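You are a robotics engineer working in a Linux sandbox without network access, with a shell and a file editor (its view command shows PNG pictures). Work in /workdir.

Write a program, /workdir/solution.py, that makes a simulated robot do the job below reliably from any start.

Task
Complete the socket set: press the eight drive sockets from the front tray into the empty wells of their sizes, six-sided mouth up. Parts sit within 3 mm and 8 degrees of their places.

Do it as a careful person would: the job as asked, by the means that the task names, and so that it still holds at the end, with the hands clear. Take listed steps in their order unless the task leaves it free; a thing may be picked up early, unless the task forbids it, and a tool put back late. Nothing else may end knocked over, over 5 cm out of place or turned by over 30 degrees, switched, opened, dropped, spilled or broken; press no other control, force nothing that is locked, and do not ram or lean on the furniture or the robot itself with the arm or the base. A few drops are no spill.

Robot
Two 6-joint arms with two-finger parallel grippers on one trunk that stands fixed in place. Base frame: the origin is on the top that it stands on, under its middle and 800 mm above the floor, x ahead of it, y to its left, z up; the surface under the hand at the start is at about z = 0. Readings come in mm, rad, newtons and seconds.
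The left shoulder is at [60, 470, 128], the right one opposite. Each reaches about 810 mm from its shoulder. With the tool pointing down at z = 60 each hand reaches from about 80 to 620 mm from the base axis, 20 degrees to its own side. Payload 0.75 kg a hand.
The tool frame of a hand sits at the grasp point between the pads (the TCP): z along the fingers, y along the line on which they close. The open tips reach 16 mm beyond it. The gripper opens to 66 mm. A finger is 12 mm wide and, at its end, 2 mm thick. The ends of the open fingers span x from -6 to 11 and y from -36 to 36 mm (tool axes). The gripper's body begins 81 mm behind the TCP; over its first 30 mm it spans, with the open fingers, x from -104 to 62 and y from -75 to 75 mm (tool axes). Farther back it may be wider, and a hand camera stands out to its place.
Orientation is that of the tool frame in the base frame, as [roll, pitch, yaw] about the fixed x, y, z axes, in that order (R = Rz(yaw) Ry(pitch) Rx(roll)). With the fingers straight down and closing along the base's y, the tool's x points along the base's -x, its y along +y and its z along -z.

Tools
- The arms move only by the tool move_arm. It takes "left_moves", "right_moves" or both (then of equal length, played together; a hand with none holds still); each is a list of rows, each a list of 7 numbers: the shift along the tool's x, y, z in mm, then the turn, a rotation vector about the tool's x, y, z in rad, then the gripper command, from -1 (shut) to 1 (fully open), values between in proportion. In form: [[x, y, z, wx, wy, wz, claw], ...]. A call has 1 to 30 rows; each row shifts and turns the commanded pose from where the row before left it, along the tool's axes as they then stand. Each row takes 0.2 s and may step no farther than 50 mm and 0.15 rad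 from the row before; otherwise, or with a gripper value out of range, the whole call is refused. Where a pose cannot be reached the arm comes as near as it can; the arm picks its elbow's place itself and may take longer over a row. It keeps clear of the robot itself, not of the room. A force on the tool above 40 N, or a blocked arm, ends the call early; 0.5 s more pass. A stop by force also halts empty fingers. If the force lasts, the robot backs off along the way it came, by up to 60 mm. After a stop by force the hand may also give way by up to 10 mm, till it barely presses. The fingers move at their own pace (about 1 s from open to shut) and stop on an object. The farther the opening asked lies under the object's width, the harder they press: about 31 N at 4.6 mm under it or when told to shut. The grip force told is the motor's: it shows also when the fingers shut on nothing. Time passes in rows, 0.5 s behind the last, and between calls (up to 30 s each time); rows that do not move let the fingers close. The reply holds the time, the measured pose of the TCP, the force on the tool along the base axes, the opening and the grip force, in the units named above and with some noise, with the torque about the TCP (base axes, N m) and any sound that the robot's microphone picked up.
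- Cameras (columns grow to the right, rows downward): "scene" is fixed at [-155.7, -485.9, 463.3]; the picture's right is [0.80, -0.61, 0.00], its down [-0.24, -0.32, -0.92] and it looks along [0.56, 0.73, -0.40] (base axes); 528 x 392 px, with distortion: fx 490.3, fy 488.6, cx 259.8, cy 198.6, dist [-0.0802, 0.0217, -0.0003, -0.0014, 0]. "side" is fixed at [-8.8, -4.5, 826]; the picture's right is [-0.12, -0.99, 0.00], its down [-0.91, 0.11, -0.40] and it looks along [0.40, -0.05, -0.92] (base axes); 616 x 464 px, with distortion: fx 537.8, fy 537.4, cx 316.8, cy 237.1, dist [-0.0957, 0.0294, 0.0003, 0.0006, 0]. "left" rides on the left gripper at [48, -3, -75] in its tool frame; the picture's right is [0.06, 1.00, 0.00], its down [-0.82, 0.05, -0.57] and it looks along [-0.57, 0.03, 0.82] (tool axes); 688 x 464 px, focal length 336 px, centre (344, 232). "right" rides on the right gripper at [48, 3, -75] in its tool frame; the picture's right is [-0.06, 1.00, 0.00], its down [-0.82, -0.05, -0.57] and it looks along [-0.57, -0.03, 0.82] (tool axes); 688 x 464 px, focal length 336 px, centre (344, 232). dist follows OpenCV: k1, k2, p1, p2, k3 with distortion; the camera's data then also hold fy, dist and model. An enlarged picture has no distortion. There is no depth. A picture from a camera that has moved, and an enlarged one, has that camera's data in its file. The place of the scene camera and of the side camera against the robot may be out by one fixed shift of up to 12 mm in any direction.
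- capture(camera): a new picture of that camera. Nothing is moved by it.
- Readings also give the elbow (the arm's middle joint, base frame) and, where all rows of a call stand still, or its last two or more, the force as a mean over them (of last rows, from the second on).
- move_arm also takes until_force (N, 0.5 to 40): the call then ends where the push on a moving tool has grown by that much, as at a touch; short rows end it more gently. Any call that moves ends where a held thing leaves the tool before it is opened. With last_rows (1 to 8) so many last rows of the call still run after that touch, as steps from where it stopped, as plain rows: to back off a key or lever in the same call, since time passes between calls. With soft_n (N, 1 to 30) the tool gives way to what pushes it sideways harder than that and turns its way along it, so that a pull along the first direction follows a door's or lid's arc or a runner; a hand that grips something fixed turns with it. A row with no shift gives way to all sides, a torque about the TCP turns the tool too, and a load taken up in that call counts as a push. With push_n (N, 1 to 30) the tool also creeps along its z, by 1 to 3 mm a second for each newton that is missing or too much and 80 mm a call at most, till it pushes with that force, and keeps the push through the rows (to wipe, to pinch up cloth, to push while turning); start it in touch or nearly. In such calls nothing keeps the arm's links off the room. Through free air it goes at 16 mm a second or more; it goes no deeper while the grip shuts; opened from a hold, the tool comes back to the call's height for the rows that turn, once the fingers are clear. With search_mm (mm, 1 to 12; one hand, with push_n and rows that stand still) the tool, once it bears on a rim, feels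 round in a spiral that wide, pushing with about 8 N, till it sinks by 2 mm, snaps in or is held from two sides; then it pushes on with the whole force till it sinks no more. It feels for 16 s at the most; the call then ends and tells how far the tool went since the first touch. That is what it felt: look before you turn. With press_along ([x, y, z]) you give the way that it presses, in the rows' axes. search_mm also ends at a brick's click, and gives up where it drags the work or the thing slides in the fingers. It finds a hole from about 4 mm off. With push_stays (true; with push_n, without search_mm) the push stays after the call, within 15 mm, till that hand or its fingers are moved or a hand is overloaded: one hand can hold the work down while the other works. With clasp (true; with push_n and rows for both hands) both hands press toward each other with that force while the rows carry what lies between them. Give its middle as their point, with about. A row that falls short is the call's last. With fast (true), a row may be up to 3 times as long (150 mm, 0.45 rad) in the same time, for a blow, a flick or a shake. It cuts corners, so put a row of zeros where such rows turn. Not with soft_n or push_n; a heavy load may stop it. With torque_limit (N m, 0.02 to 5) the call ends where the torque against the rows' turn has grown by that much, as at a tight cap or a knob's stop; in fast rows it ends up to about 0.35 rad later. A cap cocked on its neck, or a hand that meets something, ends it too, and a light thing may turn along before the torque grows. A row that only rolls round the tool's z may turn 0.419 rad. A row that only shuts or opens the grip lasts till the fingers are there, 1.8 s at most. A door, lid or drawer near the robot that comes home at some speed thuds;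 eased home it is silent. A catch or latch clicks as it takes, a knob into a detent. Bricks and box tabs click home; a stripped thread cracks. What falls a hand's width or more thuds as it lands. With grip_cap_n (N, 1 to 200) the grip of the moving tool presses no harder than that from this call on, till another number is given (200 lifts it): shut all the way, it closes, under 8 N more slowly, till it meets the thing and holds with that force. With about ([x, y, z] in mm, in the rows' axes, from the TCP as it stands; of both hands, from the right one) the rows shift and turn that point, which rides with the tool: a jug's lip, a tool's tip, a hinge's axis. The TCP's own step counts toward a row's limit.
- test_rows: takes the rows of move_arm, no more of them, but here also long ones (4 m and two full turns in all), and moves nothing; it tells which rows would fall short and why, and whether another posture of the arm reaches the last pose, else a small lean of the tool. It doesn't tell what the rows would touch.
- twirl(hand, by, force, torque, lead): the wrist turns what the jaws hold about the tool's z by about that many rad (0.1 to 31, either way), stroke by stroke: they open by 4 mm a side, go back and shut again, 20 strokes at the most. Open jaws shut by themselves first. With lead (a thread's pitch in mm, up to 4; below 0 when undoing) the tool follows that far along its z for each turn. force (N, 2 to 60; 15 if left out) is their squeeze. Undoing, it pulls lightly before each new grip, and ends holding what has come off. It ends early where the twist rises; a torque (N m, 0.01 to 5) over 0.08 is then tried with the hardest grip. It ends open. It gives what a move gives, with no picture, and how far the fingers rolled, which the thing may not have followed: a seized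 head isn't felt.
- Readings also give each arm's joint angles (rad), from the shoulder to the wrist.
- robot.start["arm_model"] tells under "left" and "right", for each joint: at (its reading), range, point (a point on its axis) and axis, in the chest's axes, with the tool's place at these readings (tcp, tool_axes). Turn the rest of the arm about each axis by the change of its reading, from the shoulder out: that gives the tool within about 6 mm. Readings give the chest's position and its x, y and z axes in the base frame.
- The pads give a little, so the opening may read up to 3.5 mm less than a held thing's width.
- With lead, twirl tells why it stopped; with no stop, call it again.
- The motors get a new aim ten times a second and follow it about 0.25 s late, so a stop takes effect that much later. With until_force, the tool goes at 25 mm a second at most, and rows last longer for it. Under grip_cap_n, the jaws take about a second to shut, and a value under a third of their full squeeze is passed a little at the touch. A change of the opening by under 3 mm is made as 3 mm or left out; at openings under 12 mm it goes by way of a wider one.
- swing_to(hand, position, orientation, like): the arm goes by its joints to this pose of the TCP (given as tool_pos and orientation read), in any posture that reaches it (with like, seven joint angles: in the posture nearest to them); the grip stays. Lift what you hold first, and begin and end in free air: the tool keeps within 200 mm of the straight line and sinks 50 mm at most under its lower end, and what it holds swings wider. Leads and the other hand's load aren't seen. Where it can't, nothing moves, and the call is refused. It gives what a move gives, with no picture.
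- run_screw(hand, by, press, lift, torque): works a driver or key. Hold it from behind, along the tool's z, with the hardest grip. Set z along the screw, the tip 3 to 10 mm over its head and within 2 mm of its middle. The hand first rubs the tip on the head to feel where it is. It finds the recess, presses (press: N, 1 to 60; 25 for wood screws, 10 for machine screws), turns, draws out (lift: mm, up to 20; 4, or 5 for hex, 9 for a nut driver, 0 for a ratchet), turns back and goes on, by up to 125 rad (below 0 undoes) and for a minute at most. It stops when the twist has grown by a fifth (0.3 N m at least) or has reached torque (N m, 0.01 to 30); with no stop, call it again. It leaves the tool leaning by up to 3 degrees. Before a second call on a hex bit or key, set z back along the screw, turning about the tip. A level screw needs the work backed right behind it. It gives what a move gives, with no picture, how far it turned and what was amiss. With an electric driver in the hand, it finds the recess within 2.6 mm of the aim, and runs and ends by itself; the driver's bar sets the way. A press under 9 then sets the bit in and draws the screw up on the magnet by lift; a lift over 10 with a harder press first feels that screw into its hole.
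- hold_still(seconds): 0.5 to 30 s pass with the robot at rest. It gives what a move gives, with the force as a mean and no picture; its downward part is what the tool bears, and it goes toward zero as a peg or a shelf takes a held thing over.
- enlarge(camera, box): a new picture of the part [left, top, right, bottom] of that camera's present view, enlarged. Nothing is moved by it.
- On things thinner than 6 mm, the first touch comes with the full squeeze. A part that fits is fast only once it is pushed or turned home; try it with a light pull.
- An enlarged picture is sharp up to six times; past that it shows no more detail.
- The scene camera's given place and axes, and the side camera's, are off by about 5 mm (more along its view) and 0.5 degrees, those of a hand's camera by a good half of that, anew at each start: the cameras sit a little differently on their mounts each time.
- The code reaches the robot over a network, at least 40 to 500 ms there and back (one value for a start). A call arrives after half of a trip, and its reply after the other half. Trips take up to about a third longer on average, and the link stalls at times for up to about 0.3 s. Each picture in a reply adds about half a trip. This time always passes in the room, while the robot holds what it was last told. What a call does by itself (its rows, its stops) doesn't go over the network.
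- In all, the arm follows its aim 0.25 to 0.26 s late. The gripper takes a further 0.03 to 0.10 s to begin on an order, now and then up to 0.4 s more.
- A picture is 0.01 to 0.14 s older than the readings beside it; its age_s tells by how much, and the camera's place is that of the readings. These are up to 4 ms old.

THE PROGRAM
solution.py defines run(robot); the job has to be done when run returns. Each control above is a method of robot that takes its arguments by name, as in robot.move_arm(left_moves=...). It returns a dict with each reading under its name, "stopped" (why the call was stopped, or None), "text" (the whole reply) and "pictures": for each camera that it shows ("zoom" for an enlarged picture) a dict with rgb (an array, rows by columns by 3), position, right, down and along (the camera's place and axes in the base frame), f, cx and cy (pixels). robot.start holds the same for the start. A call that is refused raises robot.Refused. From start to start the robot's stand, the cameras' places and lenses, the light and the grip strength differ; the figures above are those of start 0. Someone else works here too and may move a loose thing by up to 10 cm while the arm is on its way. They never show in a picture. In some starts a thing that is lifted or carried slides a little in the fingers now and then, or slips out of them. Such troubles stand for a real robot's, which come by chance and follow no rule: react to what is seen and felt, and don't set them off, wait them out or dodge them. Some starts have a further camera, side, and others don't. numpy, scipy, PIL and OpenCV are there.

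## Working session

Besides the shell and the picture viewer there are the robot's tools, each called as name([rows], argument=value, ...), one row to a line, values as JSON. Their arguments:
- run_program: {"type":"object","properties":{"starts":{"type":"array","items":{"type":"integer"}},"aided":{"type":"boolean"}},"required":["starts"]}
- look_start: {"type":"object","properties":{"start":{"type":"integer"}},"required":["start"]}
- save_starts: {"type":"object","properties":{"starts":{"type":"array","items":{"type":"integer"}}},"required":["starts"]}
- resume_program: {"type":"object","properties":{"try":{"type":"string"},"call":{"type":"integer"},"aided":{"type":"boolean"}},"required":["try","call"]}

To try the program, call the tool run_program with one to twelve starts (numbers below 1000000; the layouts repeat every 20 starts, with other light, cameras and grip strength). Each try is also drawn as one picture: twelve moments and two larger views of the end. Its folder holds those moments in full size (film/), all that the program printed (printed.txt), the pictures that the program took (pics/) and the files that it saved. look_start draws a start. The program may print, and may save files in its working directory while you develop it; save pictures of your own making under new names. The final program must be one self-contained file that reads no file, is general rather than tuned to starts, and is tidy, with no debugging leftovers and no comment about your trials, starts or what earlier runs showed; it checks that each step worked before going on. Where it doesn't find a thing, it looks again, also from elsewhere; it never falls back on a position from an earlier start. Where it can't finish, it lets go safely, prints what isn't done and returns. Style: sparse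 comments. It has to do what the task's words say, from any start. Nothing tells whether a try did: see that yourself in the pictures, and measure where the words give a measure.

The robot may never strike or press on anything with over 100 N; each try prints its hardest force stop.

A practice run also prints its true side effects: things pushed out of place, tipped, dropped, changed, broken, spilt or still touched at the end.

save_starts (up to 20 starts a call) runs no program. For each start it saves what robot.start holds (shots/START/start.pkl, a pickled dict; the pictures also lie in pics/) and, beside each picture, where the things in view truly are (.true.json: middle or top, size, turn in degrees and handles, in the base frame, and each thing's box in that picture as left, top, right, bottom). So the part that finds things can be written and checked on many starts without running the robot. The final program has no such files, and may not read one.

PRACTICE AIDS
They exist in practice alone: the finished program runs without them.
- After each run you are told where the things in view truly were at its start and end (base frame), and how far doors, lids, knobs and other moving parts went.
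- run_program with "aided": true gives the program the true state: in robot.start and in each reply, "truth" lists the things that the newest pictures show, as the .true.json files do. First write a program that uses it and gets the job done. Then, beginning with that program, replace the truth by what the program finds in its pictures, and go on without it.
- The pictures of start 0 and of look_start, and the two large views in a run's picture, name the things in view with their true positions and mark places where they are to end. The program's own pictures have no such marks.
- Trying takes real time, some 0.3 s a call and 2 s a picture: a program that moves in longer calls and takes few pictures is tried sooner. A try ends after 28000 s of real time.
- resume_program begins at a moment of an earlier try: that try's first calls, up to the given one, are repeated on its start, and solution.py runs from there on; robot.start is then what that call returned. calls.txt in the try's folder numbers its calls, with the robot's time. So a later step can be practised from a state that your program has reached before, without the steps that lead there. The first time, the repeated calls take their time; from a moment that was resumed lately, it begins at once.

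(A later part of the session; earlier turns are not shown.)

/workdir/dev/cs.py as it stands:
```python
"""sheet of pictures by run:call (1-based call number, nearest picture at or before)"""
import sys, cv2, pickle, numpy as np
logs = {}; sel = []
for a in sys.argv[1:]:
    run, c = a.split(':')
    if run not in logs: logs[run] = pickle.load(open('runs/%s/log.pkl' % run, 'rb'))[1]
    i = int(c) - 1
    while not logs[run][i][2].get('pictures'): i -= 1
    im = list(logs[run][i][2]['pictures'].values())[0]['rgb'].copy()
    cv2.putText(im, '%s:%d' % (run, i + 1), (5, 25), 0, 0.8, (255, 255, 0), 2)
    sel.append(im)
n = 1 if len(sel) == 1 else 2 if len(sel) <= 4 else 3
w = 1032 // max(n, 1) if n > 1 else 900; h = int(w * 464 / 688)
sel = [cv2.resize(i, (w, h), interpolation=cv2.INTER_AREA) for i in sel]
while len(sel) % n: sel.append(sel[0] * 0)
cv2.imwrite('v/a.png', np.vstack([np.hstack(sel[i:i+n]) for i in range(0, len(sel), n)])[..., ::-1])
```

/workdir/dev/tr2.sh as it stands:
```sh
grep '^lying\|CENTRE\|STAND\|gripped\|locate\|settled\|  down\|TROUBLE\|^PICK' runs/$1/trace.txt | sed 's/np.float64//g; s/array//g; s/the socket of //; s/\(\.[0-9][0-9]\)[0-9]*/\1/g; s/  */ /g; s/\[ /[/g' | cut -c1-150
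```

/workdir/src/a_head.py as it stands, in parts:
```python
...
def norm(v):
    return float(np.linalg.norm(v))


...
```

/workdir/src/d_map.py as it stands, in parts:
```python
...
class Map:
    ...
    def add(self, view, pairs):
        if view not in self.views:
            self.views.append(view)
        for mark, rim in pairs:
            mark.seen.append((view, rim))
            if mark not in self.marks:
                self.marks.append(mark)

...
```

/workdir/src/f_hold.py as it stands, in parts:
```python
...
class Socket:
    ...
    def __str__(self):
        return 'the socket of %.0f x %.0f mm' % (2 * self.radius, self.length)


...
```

```bash
cd /workdir && grep -n '' runs/033_start30/trace.txt | sed 's/np.float64//g; s/array//g; s/the socket of //; s/\(\.[0-9][0-9]\)[0-9]*/\1/g; s/  */ /g; s/\[ /[/g' | grep -v ': z ' | awk -F: '$1>170' | cut -c1-230 | sed -n '1,95p'
```

```text
171: at [0.9 0.2 21.3] 1.2 1.01
172: held [0.56 -0.75 5.05] 3.5 score 0.74 unswung 0.74 17.0
173: TRY 0 foot [0.9 0.1 -6. ] tip z 37.0 tilt 5.7 ([462.0, -201.0, 35.0], 4, 19.0) call 171
184: SEAT level 38.2 (([0.48, -0.59, 0. ]), 'mid 8.13 8.88 oval 0.00 cover 0.77') ([463.0, -202.0, 25.0], 0, 19.0)
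185: grasp 0.0 14.0 11.60
193: calibrate [2.92 0. 4.3 ] [4.52 0.4 4.31] (([4.23, 0.4 , 4.31]), (14.03), (14.10), (0.54), (0.00))
194:TROUBLE a move was stopped: stopped in row 8 (left hand): the force on the tool passed its limit at 41 N (the readings are from after the stop); the commanded pose is now the measured one call 199
195:kept trouble199 at call 199
196: grasp 0.0 14.0 11.60
205: calibrate [2.99 -0. 5.15] [2.19 -0.8 5.15] (([2.05, -0.7 , 5.15]), (5.73), (5.73), (0.76), (0.01))
206:lying [5.7 25.2] [269.3 -209.6 13.5] [-0.03 -1. -0. ] score 0.62 rings [0. 0.13] [((0.27), ([260., -122.]))]
207: settled [-1.56 -1.04 -0.93] [-1.9 -1.8 0.1]
208:socket [281.06 13.4 32.75] 13.9 25.1 5 [274.78 -268.9 0. ] cost 0.1
209:socket [261.13 -115.13 37.81] 24.7 30.2 4 [460.19 44.17 0. ] cost 0.0
210: grasp 0.0 14.0 11.60
218: calibrate [2.91 -0. 3.49] [2.11 -0.8 3.49] (([2.03, -0.72, 3.49]), (12.40), (12.36), (0.69), (0.00))
219:lying [12.4 30.2] [252.7 -84.8 20.2] [-0.03 -1. -0. ] score 0.33 rings [0.17 0.32] [((0.29), ([253., -70.]))]
220: settled [35.3 -26.36 90.36] [1.4 2.8 -0.2]
221:socket [281.07 13.46 32.65] 13.8 25.1 3 [274.75 -268.85 0. ] cost 0.2
222: grasp 0.0 14.0 11.60
228: calibrate [1.57 -0. 4.26] [2.37 0.4 4.26] (([2.38, 0.19, 4.26]), (6.84), (6.88), (0.91), (0.00))
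229:lying [6.9 25.1] [265.5 23. 14.6] [-0.35 0.94 0. ] score 0.53 rings [0.2 0.01] [((0.18), ([314., -21.]))]
230: settled [-0.58 1.09 -2.35] [-2.2 2.9 0. ]
231:socket [260.02 -134.66 37.29] 24.8 29.7 2 [460.18 44.07 0. ] cost 0.4
232:kept toppled at call 346
233:TRUE [([345.0, 249.0, 24.0], 92, 66.0), ([242.0, 17.0, 15.0], 90, -157.0), ([230.0, -208.0, 14.0], 90, 1.0)]
234:kept pick346 at call 346
235:PICK 25 x 30 mm left lean 21 [260.02 -134.66 37.29] call 346
236: grasp 0.0 14.0 11.60
244: calibrate [-0.76 0. 2.2 ] [-0.01 0. 1.93] (([0.05, 0.17, 1.91]), (12.42), (12.40), (0.58), (0.01))
245:TROUBLE a move was stopped: stopped in row 10 (left hand): the held thing left the tool; the commanded pose is now the measured one call 360
246:kept trouble360 at call 360
247:socket [272.93 -116.24 37.55] 24.8 30.0 2 [460.21 44.07 0. ] cost 0.1
248:kept pick376 at call 376
249:PICK 25 x 30 mm left lean 15 [272.93 -116.24 37.55] call 376
250: grasp 0.0 14.0 10.4
257: calibrate [2.13 -0. 4.95] [2.52 0. 4.85] (([2.66, 0.03, 4.81]), (12.27), (12.39), (0.63), (0.01))
261: held [2.62 0.03 4.67] 14.8 score 0.69 unswung 0.69 24.3
262: shown 3 fix [0.03 -0.21 0.01] ([458.0, 46.0, 65.0], 6, 27.0) [460.07 44.47 64.26]
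273: at [1.7 -1.2 30.6] 5.0 0.52
274: held [2.66 0.03 4.81] 14.8 score 0.57 unswung 0.57 24.3
275: TRY 0 foot [1.7 -1.3 3.4] tip z 49.4 tilt 5.2 ([459.0, 45.0, 46.0], 5, 27.0) call 405
285: at [-0.5 0.3 27.4] 3.4 0.52
289: at [-0.1 1.1 21.6] 0.2 0.52
290: held [2.66 0.03 4.81] 14.8 score 0.67 unswung 0.67 24.3
291: TRY 1 foot [-0.1 1.1 -5.4] tip z 40.6 tilt 4.2 ([457.0, 47.0, 37.0], 4, 27.0) call 419
304: SEAT level 37.8 (([0.12, -0.7 , 0. ]), 'mid 11.58 12.40 oval 0.01 cover 0.75') ([459.0, 46.0, 23.0], 0, 27.0)
305:kept retrieve435 at call 435
306:lying [14.1 30.3] [304.1 123.9 22. ] [0.1 0.99 0. ] score 0.20 rings [0.07 0.06] [((0.19), ([302., -13.]))]
307:lying [5.7 25.2] [244.9 16.9 13.5] [-0.35 0.94 0. ] score 0.47 rings [0.16 0.1 ] [((0.15), ([300., 127.]))]
308:lying [6.9 25.4] [245.9 16.9 14.7] [-0.41 0.91 0. ] score 0.44 rings [0.2 0.01] [((0.2), ([305., 123.]))]
309:CENTRE 11 x 25 mm left 5.30 [244.23 16.62 10.85] 0.35 -0.25 25.19 14.0 call 470
324: gripped 24.6 [-0.37 0.49 -1.5 ]
335:lying [5.7 25.2] [271.3 -52.1 13.5] [0.06 1. 0. ] score 0.59 rings [0.38 0. ] [((0.17), ([275., -34.]))]
336:STAND 11 x 25 mm left [271.97 -39.5 13.45] [0.06 1. 0. ] call 513
337: settled [-0.83 1.05 -1.6 ] [-2. 1.9 0.1]
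338: locate [-0.67 -0.93 -3.51] score 0.52 call 520
339: settled [0.48 -0.92 0.77] [-1.4 3.1 2.6]
340: gripped 13.2 call 525
341: locate [3.32 0.73 -5.14] score 0.50 call 528
342: settled [0.65 -2.37 4.92] [-1.2 2.3 9. ]
343: down ([270.0, -55.0, 20.0], 0, 14.0) call 533
344:socket [271.94 -56.09 33.07] 13.9 25.5 3 [274.7 -268.93 0. ] cost 0.0
345:kept pick553 at call 553
346:PICK 14 x 25 mm right lean 0 [271.94 -56.09 33.07] call 553
347: grasp 0.0 14.0 10.4
348:TROUBLE 14 x 25 mm is not where it was call 556
349:kept trouble556 at call 556
350:socket [271.95 -56.08 33.08] 13.9 25.5 2 [274.7 -268.91 0. ] cost 0.0
351:kept pick573 at call 573
352:PICK 14 x 25 mm right lean 0 [271.95 -56.08 33.08] call 573
353: grasp 0.0 14.0 10.4
354:TROUBLE 14 x 25 mm is not where it was call 577
355:kept trouble577 at call 577
356:socket [272.07 -56.35 32.66] 13.8 25.1 3 [274.69 -268.96 0. ] cost 0.2
357:kept pick594 at call 594
358:PICK 14 x 25 mm right lean 0 [272.07 -56.35 32.66] call 594
359: grasp 0.0 14.0 9.2
360:TROUBLE 14 x 25 mm is not where it was call 598
361:kept trouble598 at call 598
362:socket [272. -56.17 33.04] 14.0 25.4 3 [274.68 -268.96 0. ] cost 0.0
363:kept pick615 at call 615
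364:PICK 14 x 25 mm right lean 0 [272. -56.17 33.04] call 615
365: grasp 0.0 14.0 11.60
366:TROUBLE 14 x 25 mm is not where it was call 619
367:kept trouble619 at call 619
368:socket [271.96 -56.28 32.99] 13.9 25.4 2 [274.67 -268.95 0. ] cost 0.0
369:kept pick636 at call 636
370:PICK 14 x 25 mm right lean 0 [271.96 -56.28 32.99] call 636
371: grasp 0.0 14.0 10.4
372:TROUBLE 14 x 25 mm is not where it was call 640
373:kept trouble640 at call 640
374:socket [271.95 -56.22 33.02] 13.9 25.4 3 [274.68 -268.95 0. ] cost 0.0
375:kept pick657 at call 657
376:PICK 14 x 25 mm right lean 0 [271.95 -56.22 33.02] call 657
```

```bash
cd /workdir && python dev/cs.py 033_start30:199 033_start30:360 033_start30:556 033_start30:552
```

```text
(no output)
```

View /workdir/v/a.png

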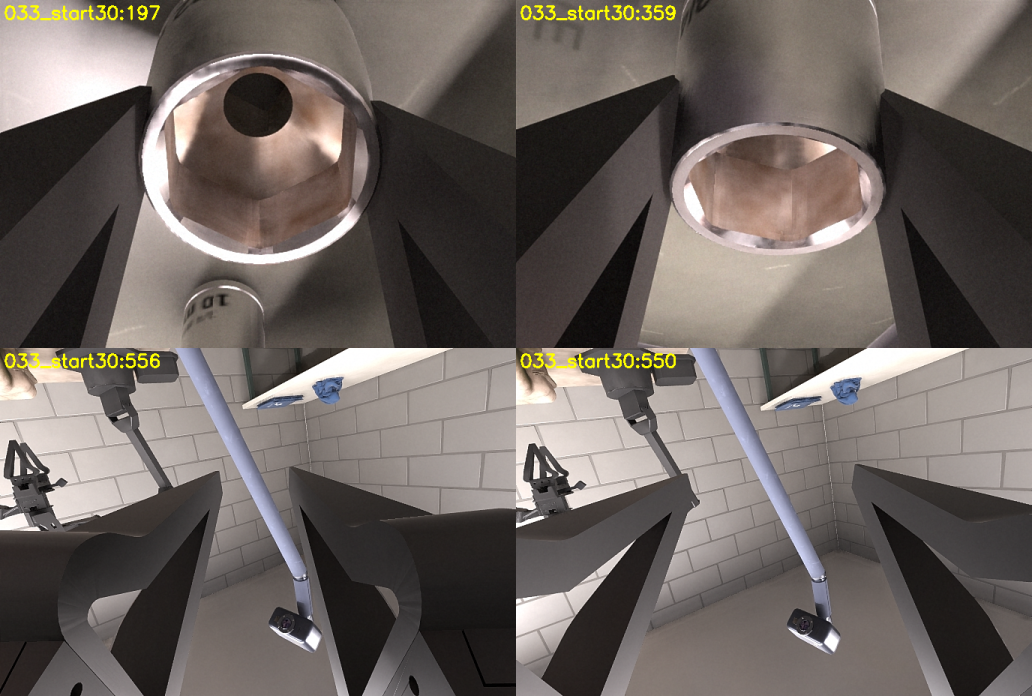

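```bash
cd /workdir && cat > dev/z1.py <<'E'
import pickle, numpy as np, sys
np.set_printoptions(suppress=True, precision=2, linewidth=200)
start, log = pickle.load(open('runs/%s/log.pkl' % sys.argv[1], 'rb'))
side = sys.argv[2]; a, b = int(sys.argv[3]), int(sys.argv[4])
print(np.array(start['arm_model'][side]['range']).T)
for i, (n, kw, rep) in enumerate(log):
    if a <= i + 1 <= b and side + '_moves' in kw:
        print(i + 1, len(kw[side + '_moves']), np.array(rep[side + '_tool_pos']), np.array(rep[side + '_joint angles']), np.array(rep[side + '_wrist_force']), rep[side + '_grip_width'], (rep['stopped'] or '')[:30], [l for l in rep['text'].split('\n') if 'short' in l or 'reach' in l][:1])
E
python dev/z1.py 033_start30 right 245 300 | cut -c1-260; python dev/z1.py 033_start30 left 195 203 | cut -c1-260
```

```text
[[-3.05 -1.82  0.    0.03 -3.05 -1.83 -3.05]
 [ 3.05  1.22  0.    3.11  3.05  2.2   3.05]]
249 17 [ 260.1 -114.5   77.6] [1.06 0.22 0.   1.8  0.   1.05 0.04] [-2.5 -3.5 -0.2] 38.6  []
251 3 [ 260.1 -111.8   69. ] [1.06 0.25 0.   1.79 0.01 1.04 0.04] [-3.8 -4.7 -0.7] 38.6  []
252 3 [ 260.4 -111.1   63.1] [1.06 0.26 0.   1.79 0.01 1.03 0.04] [-1.9 -3.4 -0.4] 38.6  []
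253 3 [ 259.8 -111.2   56.1] [1.06 0.28 0.   1.79 0.01 1.03 0.03] [-2.  -4.5 -0.7] 38.6  []
254 3 [ 260.7 -109.3   51.5] [1.06 0.29 0.   1.79 0.01 1.02 0.03] [-2.  -2.7  0.6] 38.6  []
255 3 [ 261.3 -109.9   49.4] [1.06 0.3  0.   1.79 0.   1.02 0.03] [ 0.1 -2.5  1.6] 38.6  []
256 3 [ 261.1 -111.2   46.2] [1.06 0.3  0.   1.79 0.   1.02 0.03] [-1.1 -2.5  1.3] 38.6  []
257 3 [ 259.9 -112.5   42.6] [1.06 0.32 0.   1.79 0.   1.03 0.03] [-0.9 -4.2  1.3] 38.6  []
258 1 [ 260.2 -111.2   42.8] [1.06 0.32 0.   1.79 0.   1.02 0.03] [-0.5 -2.7  1.9] 24.0  []
260 19 [ 254.6 -145.2   89.3] [ 0.99 -0.14  0.    2.44  0.79  0.11 -0.82] [ 2.1  3.8 -1.8] 24.0  ["right hand out of reach, approached as far as the arm can: row 13 (row 13: the arm can't take that pose from this posture; short by 8.0 mm and 0.07 rad)"]
261 10 [ 249.2 -154.9   52. ] [ 0.99 -0.06  0.    2.46  0.85  0.09 -0.9 ] [ 2.1  4.1 -1.9] 24.0  ["right hand out of reach, approached as far as the arm can: row 8 (row 8: the arm can't take that pose from this posture; short by 5.0 mm and 0.052 rad)"]
262 1 [ 249.6 -155.    52.5] [ 0.99 -0.06  0.    2.47  0.95  0.08 -0.99] [ 1.   4.4 -0.6] 31.1  []
263 2 [ 249.5 -155.2   52.5] [ 0.99 -0.06  0.    2.47  0.95  0.08 -0.99] [ 1.4  3.8 -1.6] 31.1  []
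264 16 [ 267.4 -103.   133.1] [ 1.06  0.59  0.    1.1  -0.01  1.93  0.01] [-4.1 -8.2 -1.6] 31.1  []
265 17 [274.5 -88.5 125.3] [ 1.06  0.8   0.    0.79 -0.01  2.19  0.02] [-5.1 -8.8 -1.8] 65.9  ['right hand out of reach, approached as far as the arm can: row 2 (row 2: joint 5 at its end (1 is at the shoulder); short by 8.0 mm and 0.087 rad)']
268 21 [269.2 -86.1 124.6] [ 1.08  0.81  0.    0.79 -0.02  2.19 -0.  ] [-0.8 -0.5  0.6] 65.9  ['right hand out of reach, approached as far as the arm can: row 1 (row 1: joint 5 at its end (1 is at the shoulder); short by 9.0 mm and 0.087 rad)']
271 22 [266.2 -86.1 120.4] [ 1.1   0.81  0.    0.81 -0.05  2.19 -0.06] [2.7 3.8 1.5] 65.9  ['right hand out of reach, approached as far as the arm can: row 1 (row 1: joint 5 at its end (1 is at the shoulder); short by 3.0 mm and 0.07 rad)']
274 27 [266.3 -91.  118.5] [ 1.11  0.81  0.    0.83 -0.11  2.19 -0.2 ] [1.2 1.9 0.9] 10.3  ['right hand out of reach, approached as far as the arm can: row 2 (row 2: joint 5 at its end (1 is at the shoulder); short by 2.0 mm and 0.14 rad)']
275 30 [266.3 -92.  117.2] [ 1.11  0.81  0.    0.83 -0.12  2.19 -0.21] [1.4 3.1 1.6] 10.3  ['right hand out of reach, approached as far as the arm can: row 1 (row 1: joint 5 at its end (1 is at the shoulder); short by 5.0 mm and 0.122 rad)']
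276 1 [266.3 -92.  117.1] [ 1.11  0.81  0.    0.83 -0.12  2.19 -0.21] [0.4 2.7 1.2] 10.3  []
277 9 [262.7 -95.6 111.9] [ 1.11  0.81  0.    0.86 -0.1   2.19 -0.17] [ 4.2  9.7 -0.3] 10.3  ['right hand out of reach, approached as far as the arm can: row 1 (row 1: joint 5 at its end (1 is at the shoulder); short by 6.0 mm and 0.052 rad)']
278 9 [263.2 -95.9 112. ] [ 1.11  0.81  0.    0.86 -0.1   2.19 -0.17] [ 3.5  6.3 -0.8] 10.3  ['right hand out of reach, approached as far as the arm can: row 1 (row 1: joint 5 at its end (1 is at the shoulder); short by 20.0 mm and 0.122 rad)']
279 11 [264.1 -96.4 112. ] [ 1.11  0.81  0.    0.86 -0.1   2.19 -0.16] [ 1.4  2.8 -0.2] 10.3  ['right hand out of reach, approached as far as the arm can: row 1 (row 1: joint 5 at its end (1 is at the shoulder); short by 19.0 mm and 0.105 rad)']
280 30 [ 187.1 -352.   417. ] [-0.2  -0.53  0.    1.68  1.05  2.19 -2.58] [-2.2  1.2 -3.4] 10.3  ['right hand out of reach, approached as far as the arm can: row 17 (row 17: joint 5 at its end (1 is at the shoulder); short by 26.0 mm and 0.14 rad)']
281 30 [ 162.2 -313.   407.6] [ 0.07 -0.46  0.    1.79  1.18  2.2  -1.95] [ 0.6 -0.5  2.3] 10.3  []
282 22 [ 145.7 -298.5  399.6] [ 0.15 -0.45  0.    1.94  1.32  2.19 -1.63] [1.5 0.3 1.5] 10.3  []
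283 30 [ 145.7 -298.5  399.5] [ 0.15 -0.45  0.    1.94  1.32  2.19 -1.63] [ 1.3 -0.1  1.7] 10.3  ['right hand out of reach, approached as far as the arm can: row 1 (row 1: joint 5 at its end (1 is at the shoulder); short by 28.0 mm and 0.14 rad)']
284 15 [  75.5 -113.7  329.8] [ 1.59 -0.48  0.    1.91 -0.15  0.9   0.71] [ 1.2 -3.  -3.8] 10.3  []
285 23 [  26.9 -305.7  397.6] [-0.12 -1.02  0.    2.11  1.41  2.2  -0.98] [-2.2  2.1 -2.8] 65.3  ['right hand out of reach, approached as far as the arm can: row 6 (row 6: joint 5 at its end (1 is at the shoulder); short by 21.0 mm and 0.07 rad)']
287 30 [  27.6 -304.9  398.7] [-0.11 -1.02  0.    2.11  1.42  2.19 -0.99] [-2.3 -0.2 -0.3] 65.3  ['right hand out of reach, approached as far as the arm can: row 1 (row 1: joint 5 at its end (1 is at the shoulder); short by 24.0 mm and 0.122 rad)']
288 8 [  10.5 -231.7  433.8] [ 1.68 -0.78  0.    1.76  0.12  1.22  0.41] [ 0.7 -0.9 -3.1] 65.3  []
290 30 [  13.2 -288.9  416.5] [ 0.96 -1.03  0.    1.97  0.81  1.42 -0.35] [0.  0.1 3.2] 65.3  ["right hand out of reach, approached as far as the arm can: row 2 (row 2: the arm can't take that pose from this posture; short by 6.0 mm and 0.017 rad)"]
291 3 [   8.9 -281.9  415.3] [ 1.36 -1.    0.    1.96  0.5   1.24 -0.06] [ 0.8 -1.5 -4.9] 65.3  []
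293 30 [  14.8 -293.5  412. ] [ 0.54 -1.04  0.    2.    1.07  1.69 -0.59] [0.  1.6 2.5] 65.3  ["right hand out of reach, approached as far as the arm can: row 1 (row 1: the arm can't take that pose from this posture; short by 18.0 mm and 0.07 rad)"]
294 5 [  23.6 -261.9  415.3] [ 1.41 -0.93  0.    1.92  0.39  1.22  0.07] [ 0.  -0.3 -3.9] 65.3  []
[[-3.05 -1.82  0.    0.03 -3.05 -1.83 -3.05]
 [ 3.05  1.22  0.    3.11  3.05  2.2   3.05]]
195 3 [264.1  60.7  44.9] [ 1.1   0.48  0.    1.51  0.02  1.19 -0.04] [-1.4  3.6  0.9] 41.9  []
196 1 [264.6  60.9  44.2] [ 1.1   0.48  0.    1.51  0.02  1.19 -0.04] [-1.4  2.4  1.2] 27.5  []
198 22 [275.7 103.3 104.4] [ 0.73  0.14  0.    2.41  2.1   0.87 -2.63] [ 0.6 -0.6  1.8] 27.5  []
199 8 [281.  101.2  78. ] [ 0.72  0.27  0.    2.42  2.22  0.98 -2.8 ] [-0.3 -0.8  2.3] 27.5 stopped in row 8 (left hand):  []
200 28 [281.3 344.  219.8] [ 0.5  -0.32  0.    1.93  0.03  1.57  0.47] [-2.7  1.6 -3.6] 27.5  []
```

```bash
cd /workdir && cat > dev/z2.py <<'E'
import pickle, numpy as np, sys, glob
np.set_printoptions(suppress=True, precision=2, linewidth=200)
for d in sorted(glob.glob('runs/0[23]*')):
    if int(d[5:8]) < 26: continue
    try: start, log = pickle.load(open(d + '/log.pkl', 'rb'))
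    except Exception as e: print(d, 'no log'); continue
    hits = [(i + 1, [l for l in rep['text'].split('\n') if 'out of reach' in l][0][:150]) for i, (n, kw, rep) in enumerate(log) if 'out of reach' in rep['text']]
    q = np.array([rep[s + '_joint angles'] for n, kw, rep in log for s in ('left', 'right') if s + '_joint angles' in rep])
    print(d, len(log), len(hits), hits[:2], q.min(0), q.max(0))
    del log
E
python dev/z2.py | cut -c1-420
```

```text
runs/026_start13 472 0 [] [ 0.5  -0.33  0.    0.76 -0.4   0.85 -0.82] [1.23 0.91 0.   2.24 0.05 1.66 1.44]
runs/026_start14 499 0 [] [ 0.5  -0.33  0.    0.74 -0.37  0.86 -0.86] [1.21 0.91 0.   2.25 0.08 1.63 1.38]
runs/026_start15 459 0 [] [ 0.5  -0.34  0.    0.77 -0.41  0.85 -0.9 ] [1.22 0.91 0.   2.25 0.06 1.8  1.41]
runs/026_start16 545 0 [] [ 0.5  -0.34  0.    0.74 -0.3   0.8  -0.89] [1.22 0.92 0.   2.26 0.09 1.66 1.42]
runs/026_start17 467 0 [] [ 0.5  -0.33  0.    0.72 -0.35  0.86 -0.91] [1.22 0.9  0.   2.23 0.06 1.72 1.33]
runs/026_start18 559 0 [] [ 0.51 -0.33  0.    0.76 -0.41  0.81 -0.95] [1.29 0.91 0.   2.24 0.04 1.78 1.4 ]
runs/026_start19 570 0 [] [ 0.5  -0.33  0.    0.74 -0.44  0.83 -0.86] [1.31 0.93 0.   2.24 0.03 1.66 1.4 ]
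runs/026_start21 657 0 [] [ 0.49 -0.33  0.    0.69 -0.14  0.92 -0.89] [1.31 0.91 0.   2.17 0.15 1.67 1.29]
runs/026_start22 497 0 [] [ 0.49 -0.33  0.    0.75 -0.33  0.82 -0.93] [1.21 0.91 0.   2.26 0.12 1.6  1.41]
runs/026_start30 558 0 [] [ 0.49 -0.33  0.    0.68 -0.12  0.91 -0.91] [1.29 0.9  0.   2.17 0.18 1.74 1.28]
runs/027_start13 73 0 [] [ 0.5  -0.33  0.    0.77 -1.56  0.23 -2.5 ] [1.32 0.71 0.   2.51 2.33 1.83 2.24]
runs/028_start13 113 0 [] [ 0.5  -0.33  0.    0.8  -0.16  1.05 -0.39] [1.16 0.88 0.   2.11 0.23 1.81 1.1 ]
runs/029_start13 519 0 [] [ 0.49 -0.33  0.    0.51 -0.15  0.4  -1.9 ] [1.28 0.86 0.   2.13 1.52 1.95 1.99]
runs/030_start19 232 0 [] [ 0.5  -0.33  0.    0.64 -2.35  0.14 -2.13] [1.25 0.93 0.   2.46 1.54 1.56 2.44]
runs/031_start19 142 0 [] [ 0.49 -0.33  0.    0.29 -2.29  0.14 -2.76] [1.32 1.06 0.   2.61 2.01 1.82 2.38]
runs/032_start19 584 0 [] [ 0.5  -0.33  0.    0.53 -2.45  0.14 -2.74] [1.34 0.95 0.   2.6  2.01 1.9  2.79]
runs/033_start30 946 183 [(260, "right hand out of reach, approached as far as the arm can: row 13 (row 13: the arm can't take that pose from this posture; short by 8.0 mm and 0.07 ra"), (261, "right hand out of reach, approached as far as the arm can: row 8 (row 8: the arm can't take that pose from this posture; short by 5.0 mm and 0.052 rad")] [-0.2  -1.75  0.    0.24 -1.09  0.08 -2.8 ] [3.06 1.   0.   2.57 2.69 2.
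```

```bash
cd /workdir && cat runs/02[3-6]*/printed.txt | sort | uniq -c | sort -rn | cut -c1-200 | head -20; ls shots | head -30; python - <<'E'
import json,glob
f=sorted(glob.glob('shots/0/pics/*side*.true.json')+glob.glob('shots/0/*side*.true.json'))
print(f)
t=json.load(open(f[0]))
for x in (t if isinstance(t,list) else t.get('things',t)): print({k:v for k,v in x.items() if k!='box'})
E
```

```text
     17 filled 8 of 8
      6 the socket of 11 x 25 mm was put back for a new grasp
      4 the socket of 22 x 30 mm was put back for a new grasp
      4 the socket of 14 x 27 mm was put back for a new grasp
      4 filled 7 of 8
      3 the socket of 28 x 30 mm was put back for a new grasp
      2 the socket of 23 x 30 mm was put back for a new grasp
      1 the socket of 20 x 27 mm was put back for a new grasp
      1 the socket of 18 x 27 mm was put back for a new grasp
      1 the socket of 12 x 25 mm was put back for a new grasp
      1 filled 7 of 7
      1 a move was stopped: stopped in row 6 (left hand): the held thing left the tool; the commanded pose is now the measured one
      1 a move was stopped: stopped in row 3 (left hand): the held thing left the tool; the commanded pose is now the measured one
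      1 a move was stopped: stopped in row 10 (right hand): the held thing left the tool; the commanded pose is now the measured one
0
1
10
11
12
13
14
15
16
17
18
19
2
3
4
5
6
7
8
9
['shots/0/pics/000_side.true.json']
{'name': 'three-eighths drive socket', 'centre': [311.0, 108.0, 23.0], 'size': [30.0, 30.0, 30.0], 'yaw': -90.0, 'tilt': 0, 'foot_top_z': [8.0, 38.0]}
{'name': 'three-eighths drive socket', 'centre': [310.0, -64.0, 23.0], 'size': [27.0, 27.0, 30.0], 'yaw': -90.0, 'tilt': 0, 'foot_top_z': [8.0, 38.0]}
{'name': 'three-eighths drive socket', 'centre': [310.0, 22.0, 23.0], 'size': [24.0, 24.0, 30.0], 'yaw': 83.0, 'tilt': 0, 'foot_top_z': [8.0, 38.0]}
{'name': 'three-eighths drive socket', 'centre': [329.0, 151.0, 21.0], 'size': [21.0, 21.0, 27.0], 'yaw': 83.0, 'tilt': 0, 'foot_top_z': [8.0, 35.0]}
{'name': 'three-eighths drive socket', 'centre': [310.0, -150.0, 21.0], 'size': [19.0, 19.0, 27.0], 'yaw': 78.0, 'tilt': 0, 'foot_top_z': [8.0, 35.0]}
{'name': 'three-eighths drive socket', 'centre': [328.0, -21.0, 21.0], 'size': [17.0, 17.0, 27.0], 'yaw': 87.0, 'tilt': 0, 'foot_top_z': [8.0, 35.0]}
{'name': 'quarter drive socket', 'centre': [329.0, 65.0, 20.0], 'size': [14.0, 14.0, 25.0], 'yaw': 80.0, 'tilt': 0, 'foot_top_z': [8.0, 33.0]}
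{'name': 'quarter drive socket', 'centre': [320.0, -116.0, 20.0], 'size': [12.0, 12.0, 25.0], 'yaw': -9.0, 'tilt': 0, 'foot_top_z': [8.0, 33.0]}
{'name': 'small ratchet reversing lever', 'centre': [401.0, 144.0, 36.0], 'handles': [[399.0, 140.0, 37.0]], 'moves': 'turns', 'axis': [0.0, 0.0, 1.0], 'pivot': [402.0, 146.0, 35.0], 'now': -24.0, 'shut_open': [-24.0, 24.0]}
{'name': 'small ratchet release button', 'centre': [402.0, 163.0, 36.0], 'moves': 'slides', 'axis': [0.0, 0.0, -1.0], 'now': -0.0, 'shut_open': [0.0, 2.0]}
{'name': 'small ratchet', 'centre': [402.0, 102.0, 30.0], 'size': [151.0, 28.0, 13.0], 'yaw': -90.0, 'tilt': 0, 'foot_top_z': [23.0, 36.0]}
{'name': 'quarter drive socket', 'centre': [342.0, -218.0, 26.0], 'size': [16.0, 16.0, 25.0], 'yaw': 153.0, 'tilt': 0, 'foot_top_z': [13.0, 38.0]}
{'name': 'quarter drive socket', 'centre': [309.0, -218.0, 26.0], 'size': [13.0, 13.0, 25.0], 'yaw': -12.0, 'tilt': 0, 'foot_top_z': [13.0, 38.0]}
{'name': 'quarter drive socket', 'centre': [294.0, -218.0, 26.0], 'size': [12.0, 12.0, 25.0], 'yaw': 159.0, 'tilt': 0, 'foot_top_z': [13.0, 38.0]}
{'name': 'quarter drive socket', 'centre': [360.0, -218.0, 26.0], 'size': [17.0, 17.0, 25.0], 'yaw': 87.0, 'tilt': 0, 'foot_top_z': [13.0, 38.0]}
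{'name': 'quarter drive socket', 'centre': [324.0, 220.0, 26.0], 'size': [16.0, 16.0, 25.0], 'yaw': 90.0, 'tilt': 0, 'foot_top_z': [13.0, 38.0]}
```

```bash
cd /workdir && cat > dev/z3.py <<'E'
import pickle, numpy as np, sys, glob
np.set_printoptions(suppress=True, precision=1, linewidth=200)
for d in sorted(glob.glob('runs/02[2-6]*')):
    try: start, log = pickle.load(open(d + '/log.pkl', 'rb'))
    except Exception as e: print(d, 'no log'); continue
    if not start.get('truth'): print(d, 'no truth'); continue
    known = [(t['name'], np.array(t['centre'])) for t in start['truth'] if 'centre' in t]
    names = set(); out = []; seen = []
    for i, (n, kw, rep) in enumerate(log):
        for t in rep.get('truth') or []:
            names.add(t['name'])
            if 'socket' in t['name'] and 'size' in t and t['size'][0] < 40 and t['centre'][2] < 23.5 and t['foot_top_z'][0] > 6 and t['foot_top_z'][0] < 9.5 and t['foot_top_z'][1] < 39:
                c = np.array(t['centre'])
                if min(np.linalg.norm(c[:2] - k[:2]) for _, k in known) > 6 and all(np.linalg.norm(c - s) > 5 for s in seen) and abs(c[0] - np.median([k[0] for _, k in known[:8]])) < 60 and abs(c[1] - np.median([k[1] for _, k in known[:8]])) < 190:
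                    seen.append(c); out.append((i + 1, t['size'][0], c))
    print(d, len(log), out)
    del log
print(names)
E
python dev/z3.py | cut -c1-300
```

```text
runs/022_start1 106 []
runs/022_start2 244 []
runs/023_start1 524 [(157, 27.0, array([271., -76.,  23.])), (406, 12.0, array([272., -27.,  22.]))]
runs/023_start2 519 [(355, 30.0, array([272.,   1.,  23.]))]
runs/023_start3 685 [(509, 24.0, array([322.,   3.,  23.]))]
runs/023_start4 533 [(188, 12.0, array([ 272., -160.,   21.])), (463, 12.0, array([273., -52.,  20.]))]
runs/024_start1 9 []
runs/025_start10 473 [(404, 12.0, array([271., -49.,  21.]))]
runs/025_start11 482 []
runs/025_start12 1122 [(495, 17.0, array([272.,   1.,  23.]))]
runs/025_start5 612 [(387, 21.0, array([272., -26.,  23.]))]
runs/025_start6 474 []
runs/025_start7 575 [(507, 12.0, array([273., -50.,  20.]))]
runs/025_start8 615 [(501, 19.0, array([272.,   2.,  22.]))]
runs/025_start9 505 [(434, 24.0, array([318.,   1.,  23.]))]
runs/026_start13 472 []
runs/026_start14 499 []
runs/026_start15 459 []
runs/026_start16 545 []
runs/026_start17 467 []
runs/026_start18 559 [(430, 24.0, array([273.,   3.,  23.]))]
runs/026_start19 570 [(126, 30.0, array([273., 105.,  23.]))]
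runs/026_start21 657 [(582, 12.0, array([273., -50.,  22.]))]
runs/026_start22 497 []
runs/026_start30 558 [(480, 12.0, array([272., -50.,  21.]))]
{'large ratchet', 'large ratchet release button', 'spinner handle', 'wide stud washer', 'small ratchet reversing lever', 'large ratchet reversing lever', 'quarter drive socket', 'small ratchet', 'small ratchet release button', 'flange nut', 'socket set case', 'nylon pouch', 'bit clip', 'quarter driv
```

```bash
cd /workdir && cat runs/02[56]*/trace.txt | grep 'shown' | awk '{print $2}' | sort -n | uniq -c; cat dev/tr.sh; cat dev/e2.py; cat runs/026_start13/printed.txt; tail -3 runs/026_start13/calls.txt | cut -c1-200
```

```text
      2 1
      5 2
     13 3
     45 4
     33 5
     34 6
     26 7
     18 8
      9 9
      6 10
      4 11
      2 12
# compact trace: sh dev/tr.sh RUN [all]
sed 's/np.float64//g; s/array//g; s/the socket of //; s/  */ /g' runs/$1/trace.txt | grep '^PICK\|TRY\|TROUBLE\|SEAT' | awk '/^PICK/{printf "\n%s %s %s %s L%s c%s:", $2,$3,$4,$6,$8,$NF; next} /TRY/{s=$0; sub(/.*foot /,"",s); sub(/tip z.*tilt/,"t",s); sub(/\(.*/,"",s); printf " %s", s; next} /SEAT/{printf " S%s", $3; next} {printf " !%s", substr($0,9,60)}'; echo
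def run(robot):
    TRACEFILE.append(open('trace.txt', 'w'))
    robot = ROBOT[0] = Rec(robot)
    try:
        job = restore(robot, '/workdir/runs/028_start13/retrieve43.job')
        job.fill(); job.finish()
    finally:
        robot.save()
filled 8 of 8
470 724.4 s enlarge
471 726.7 s move_arm
472 731.6 s move_arm
```

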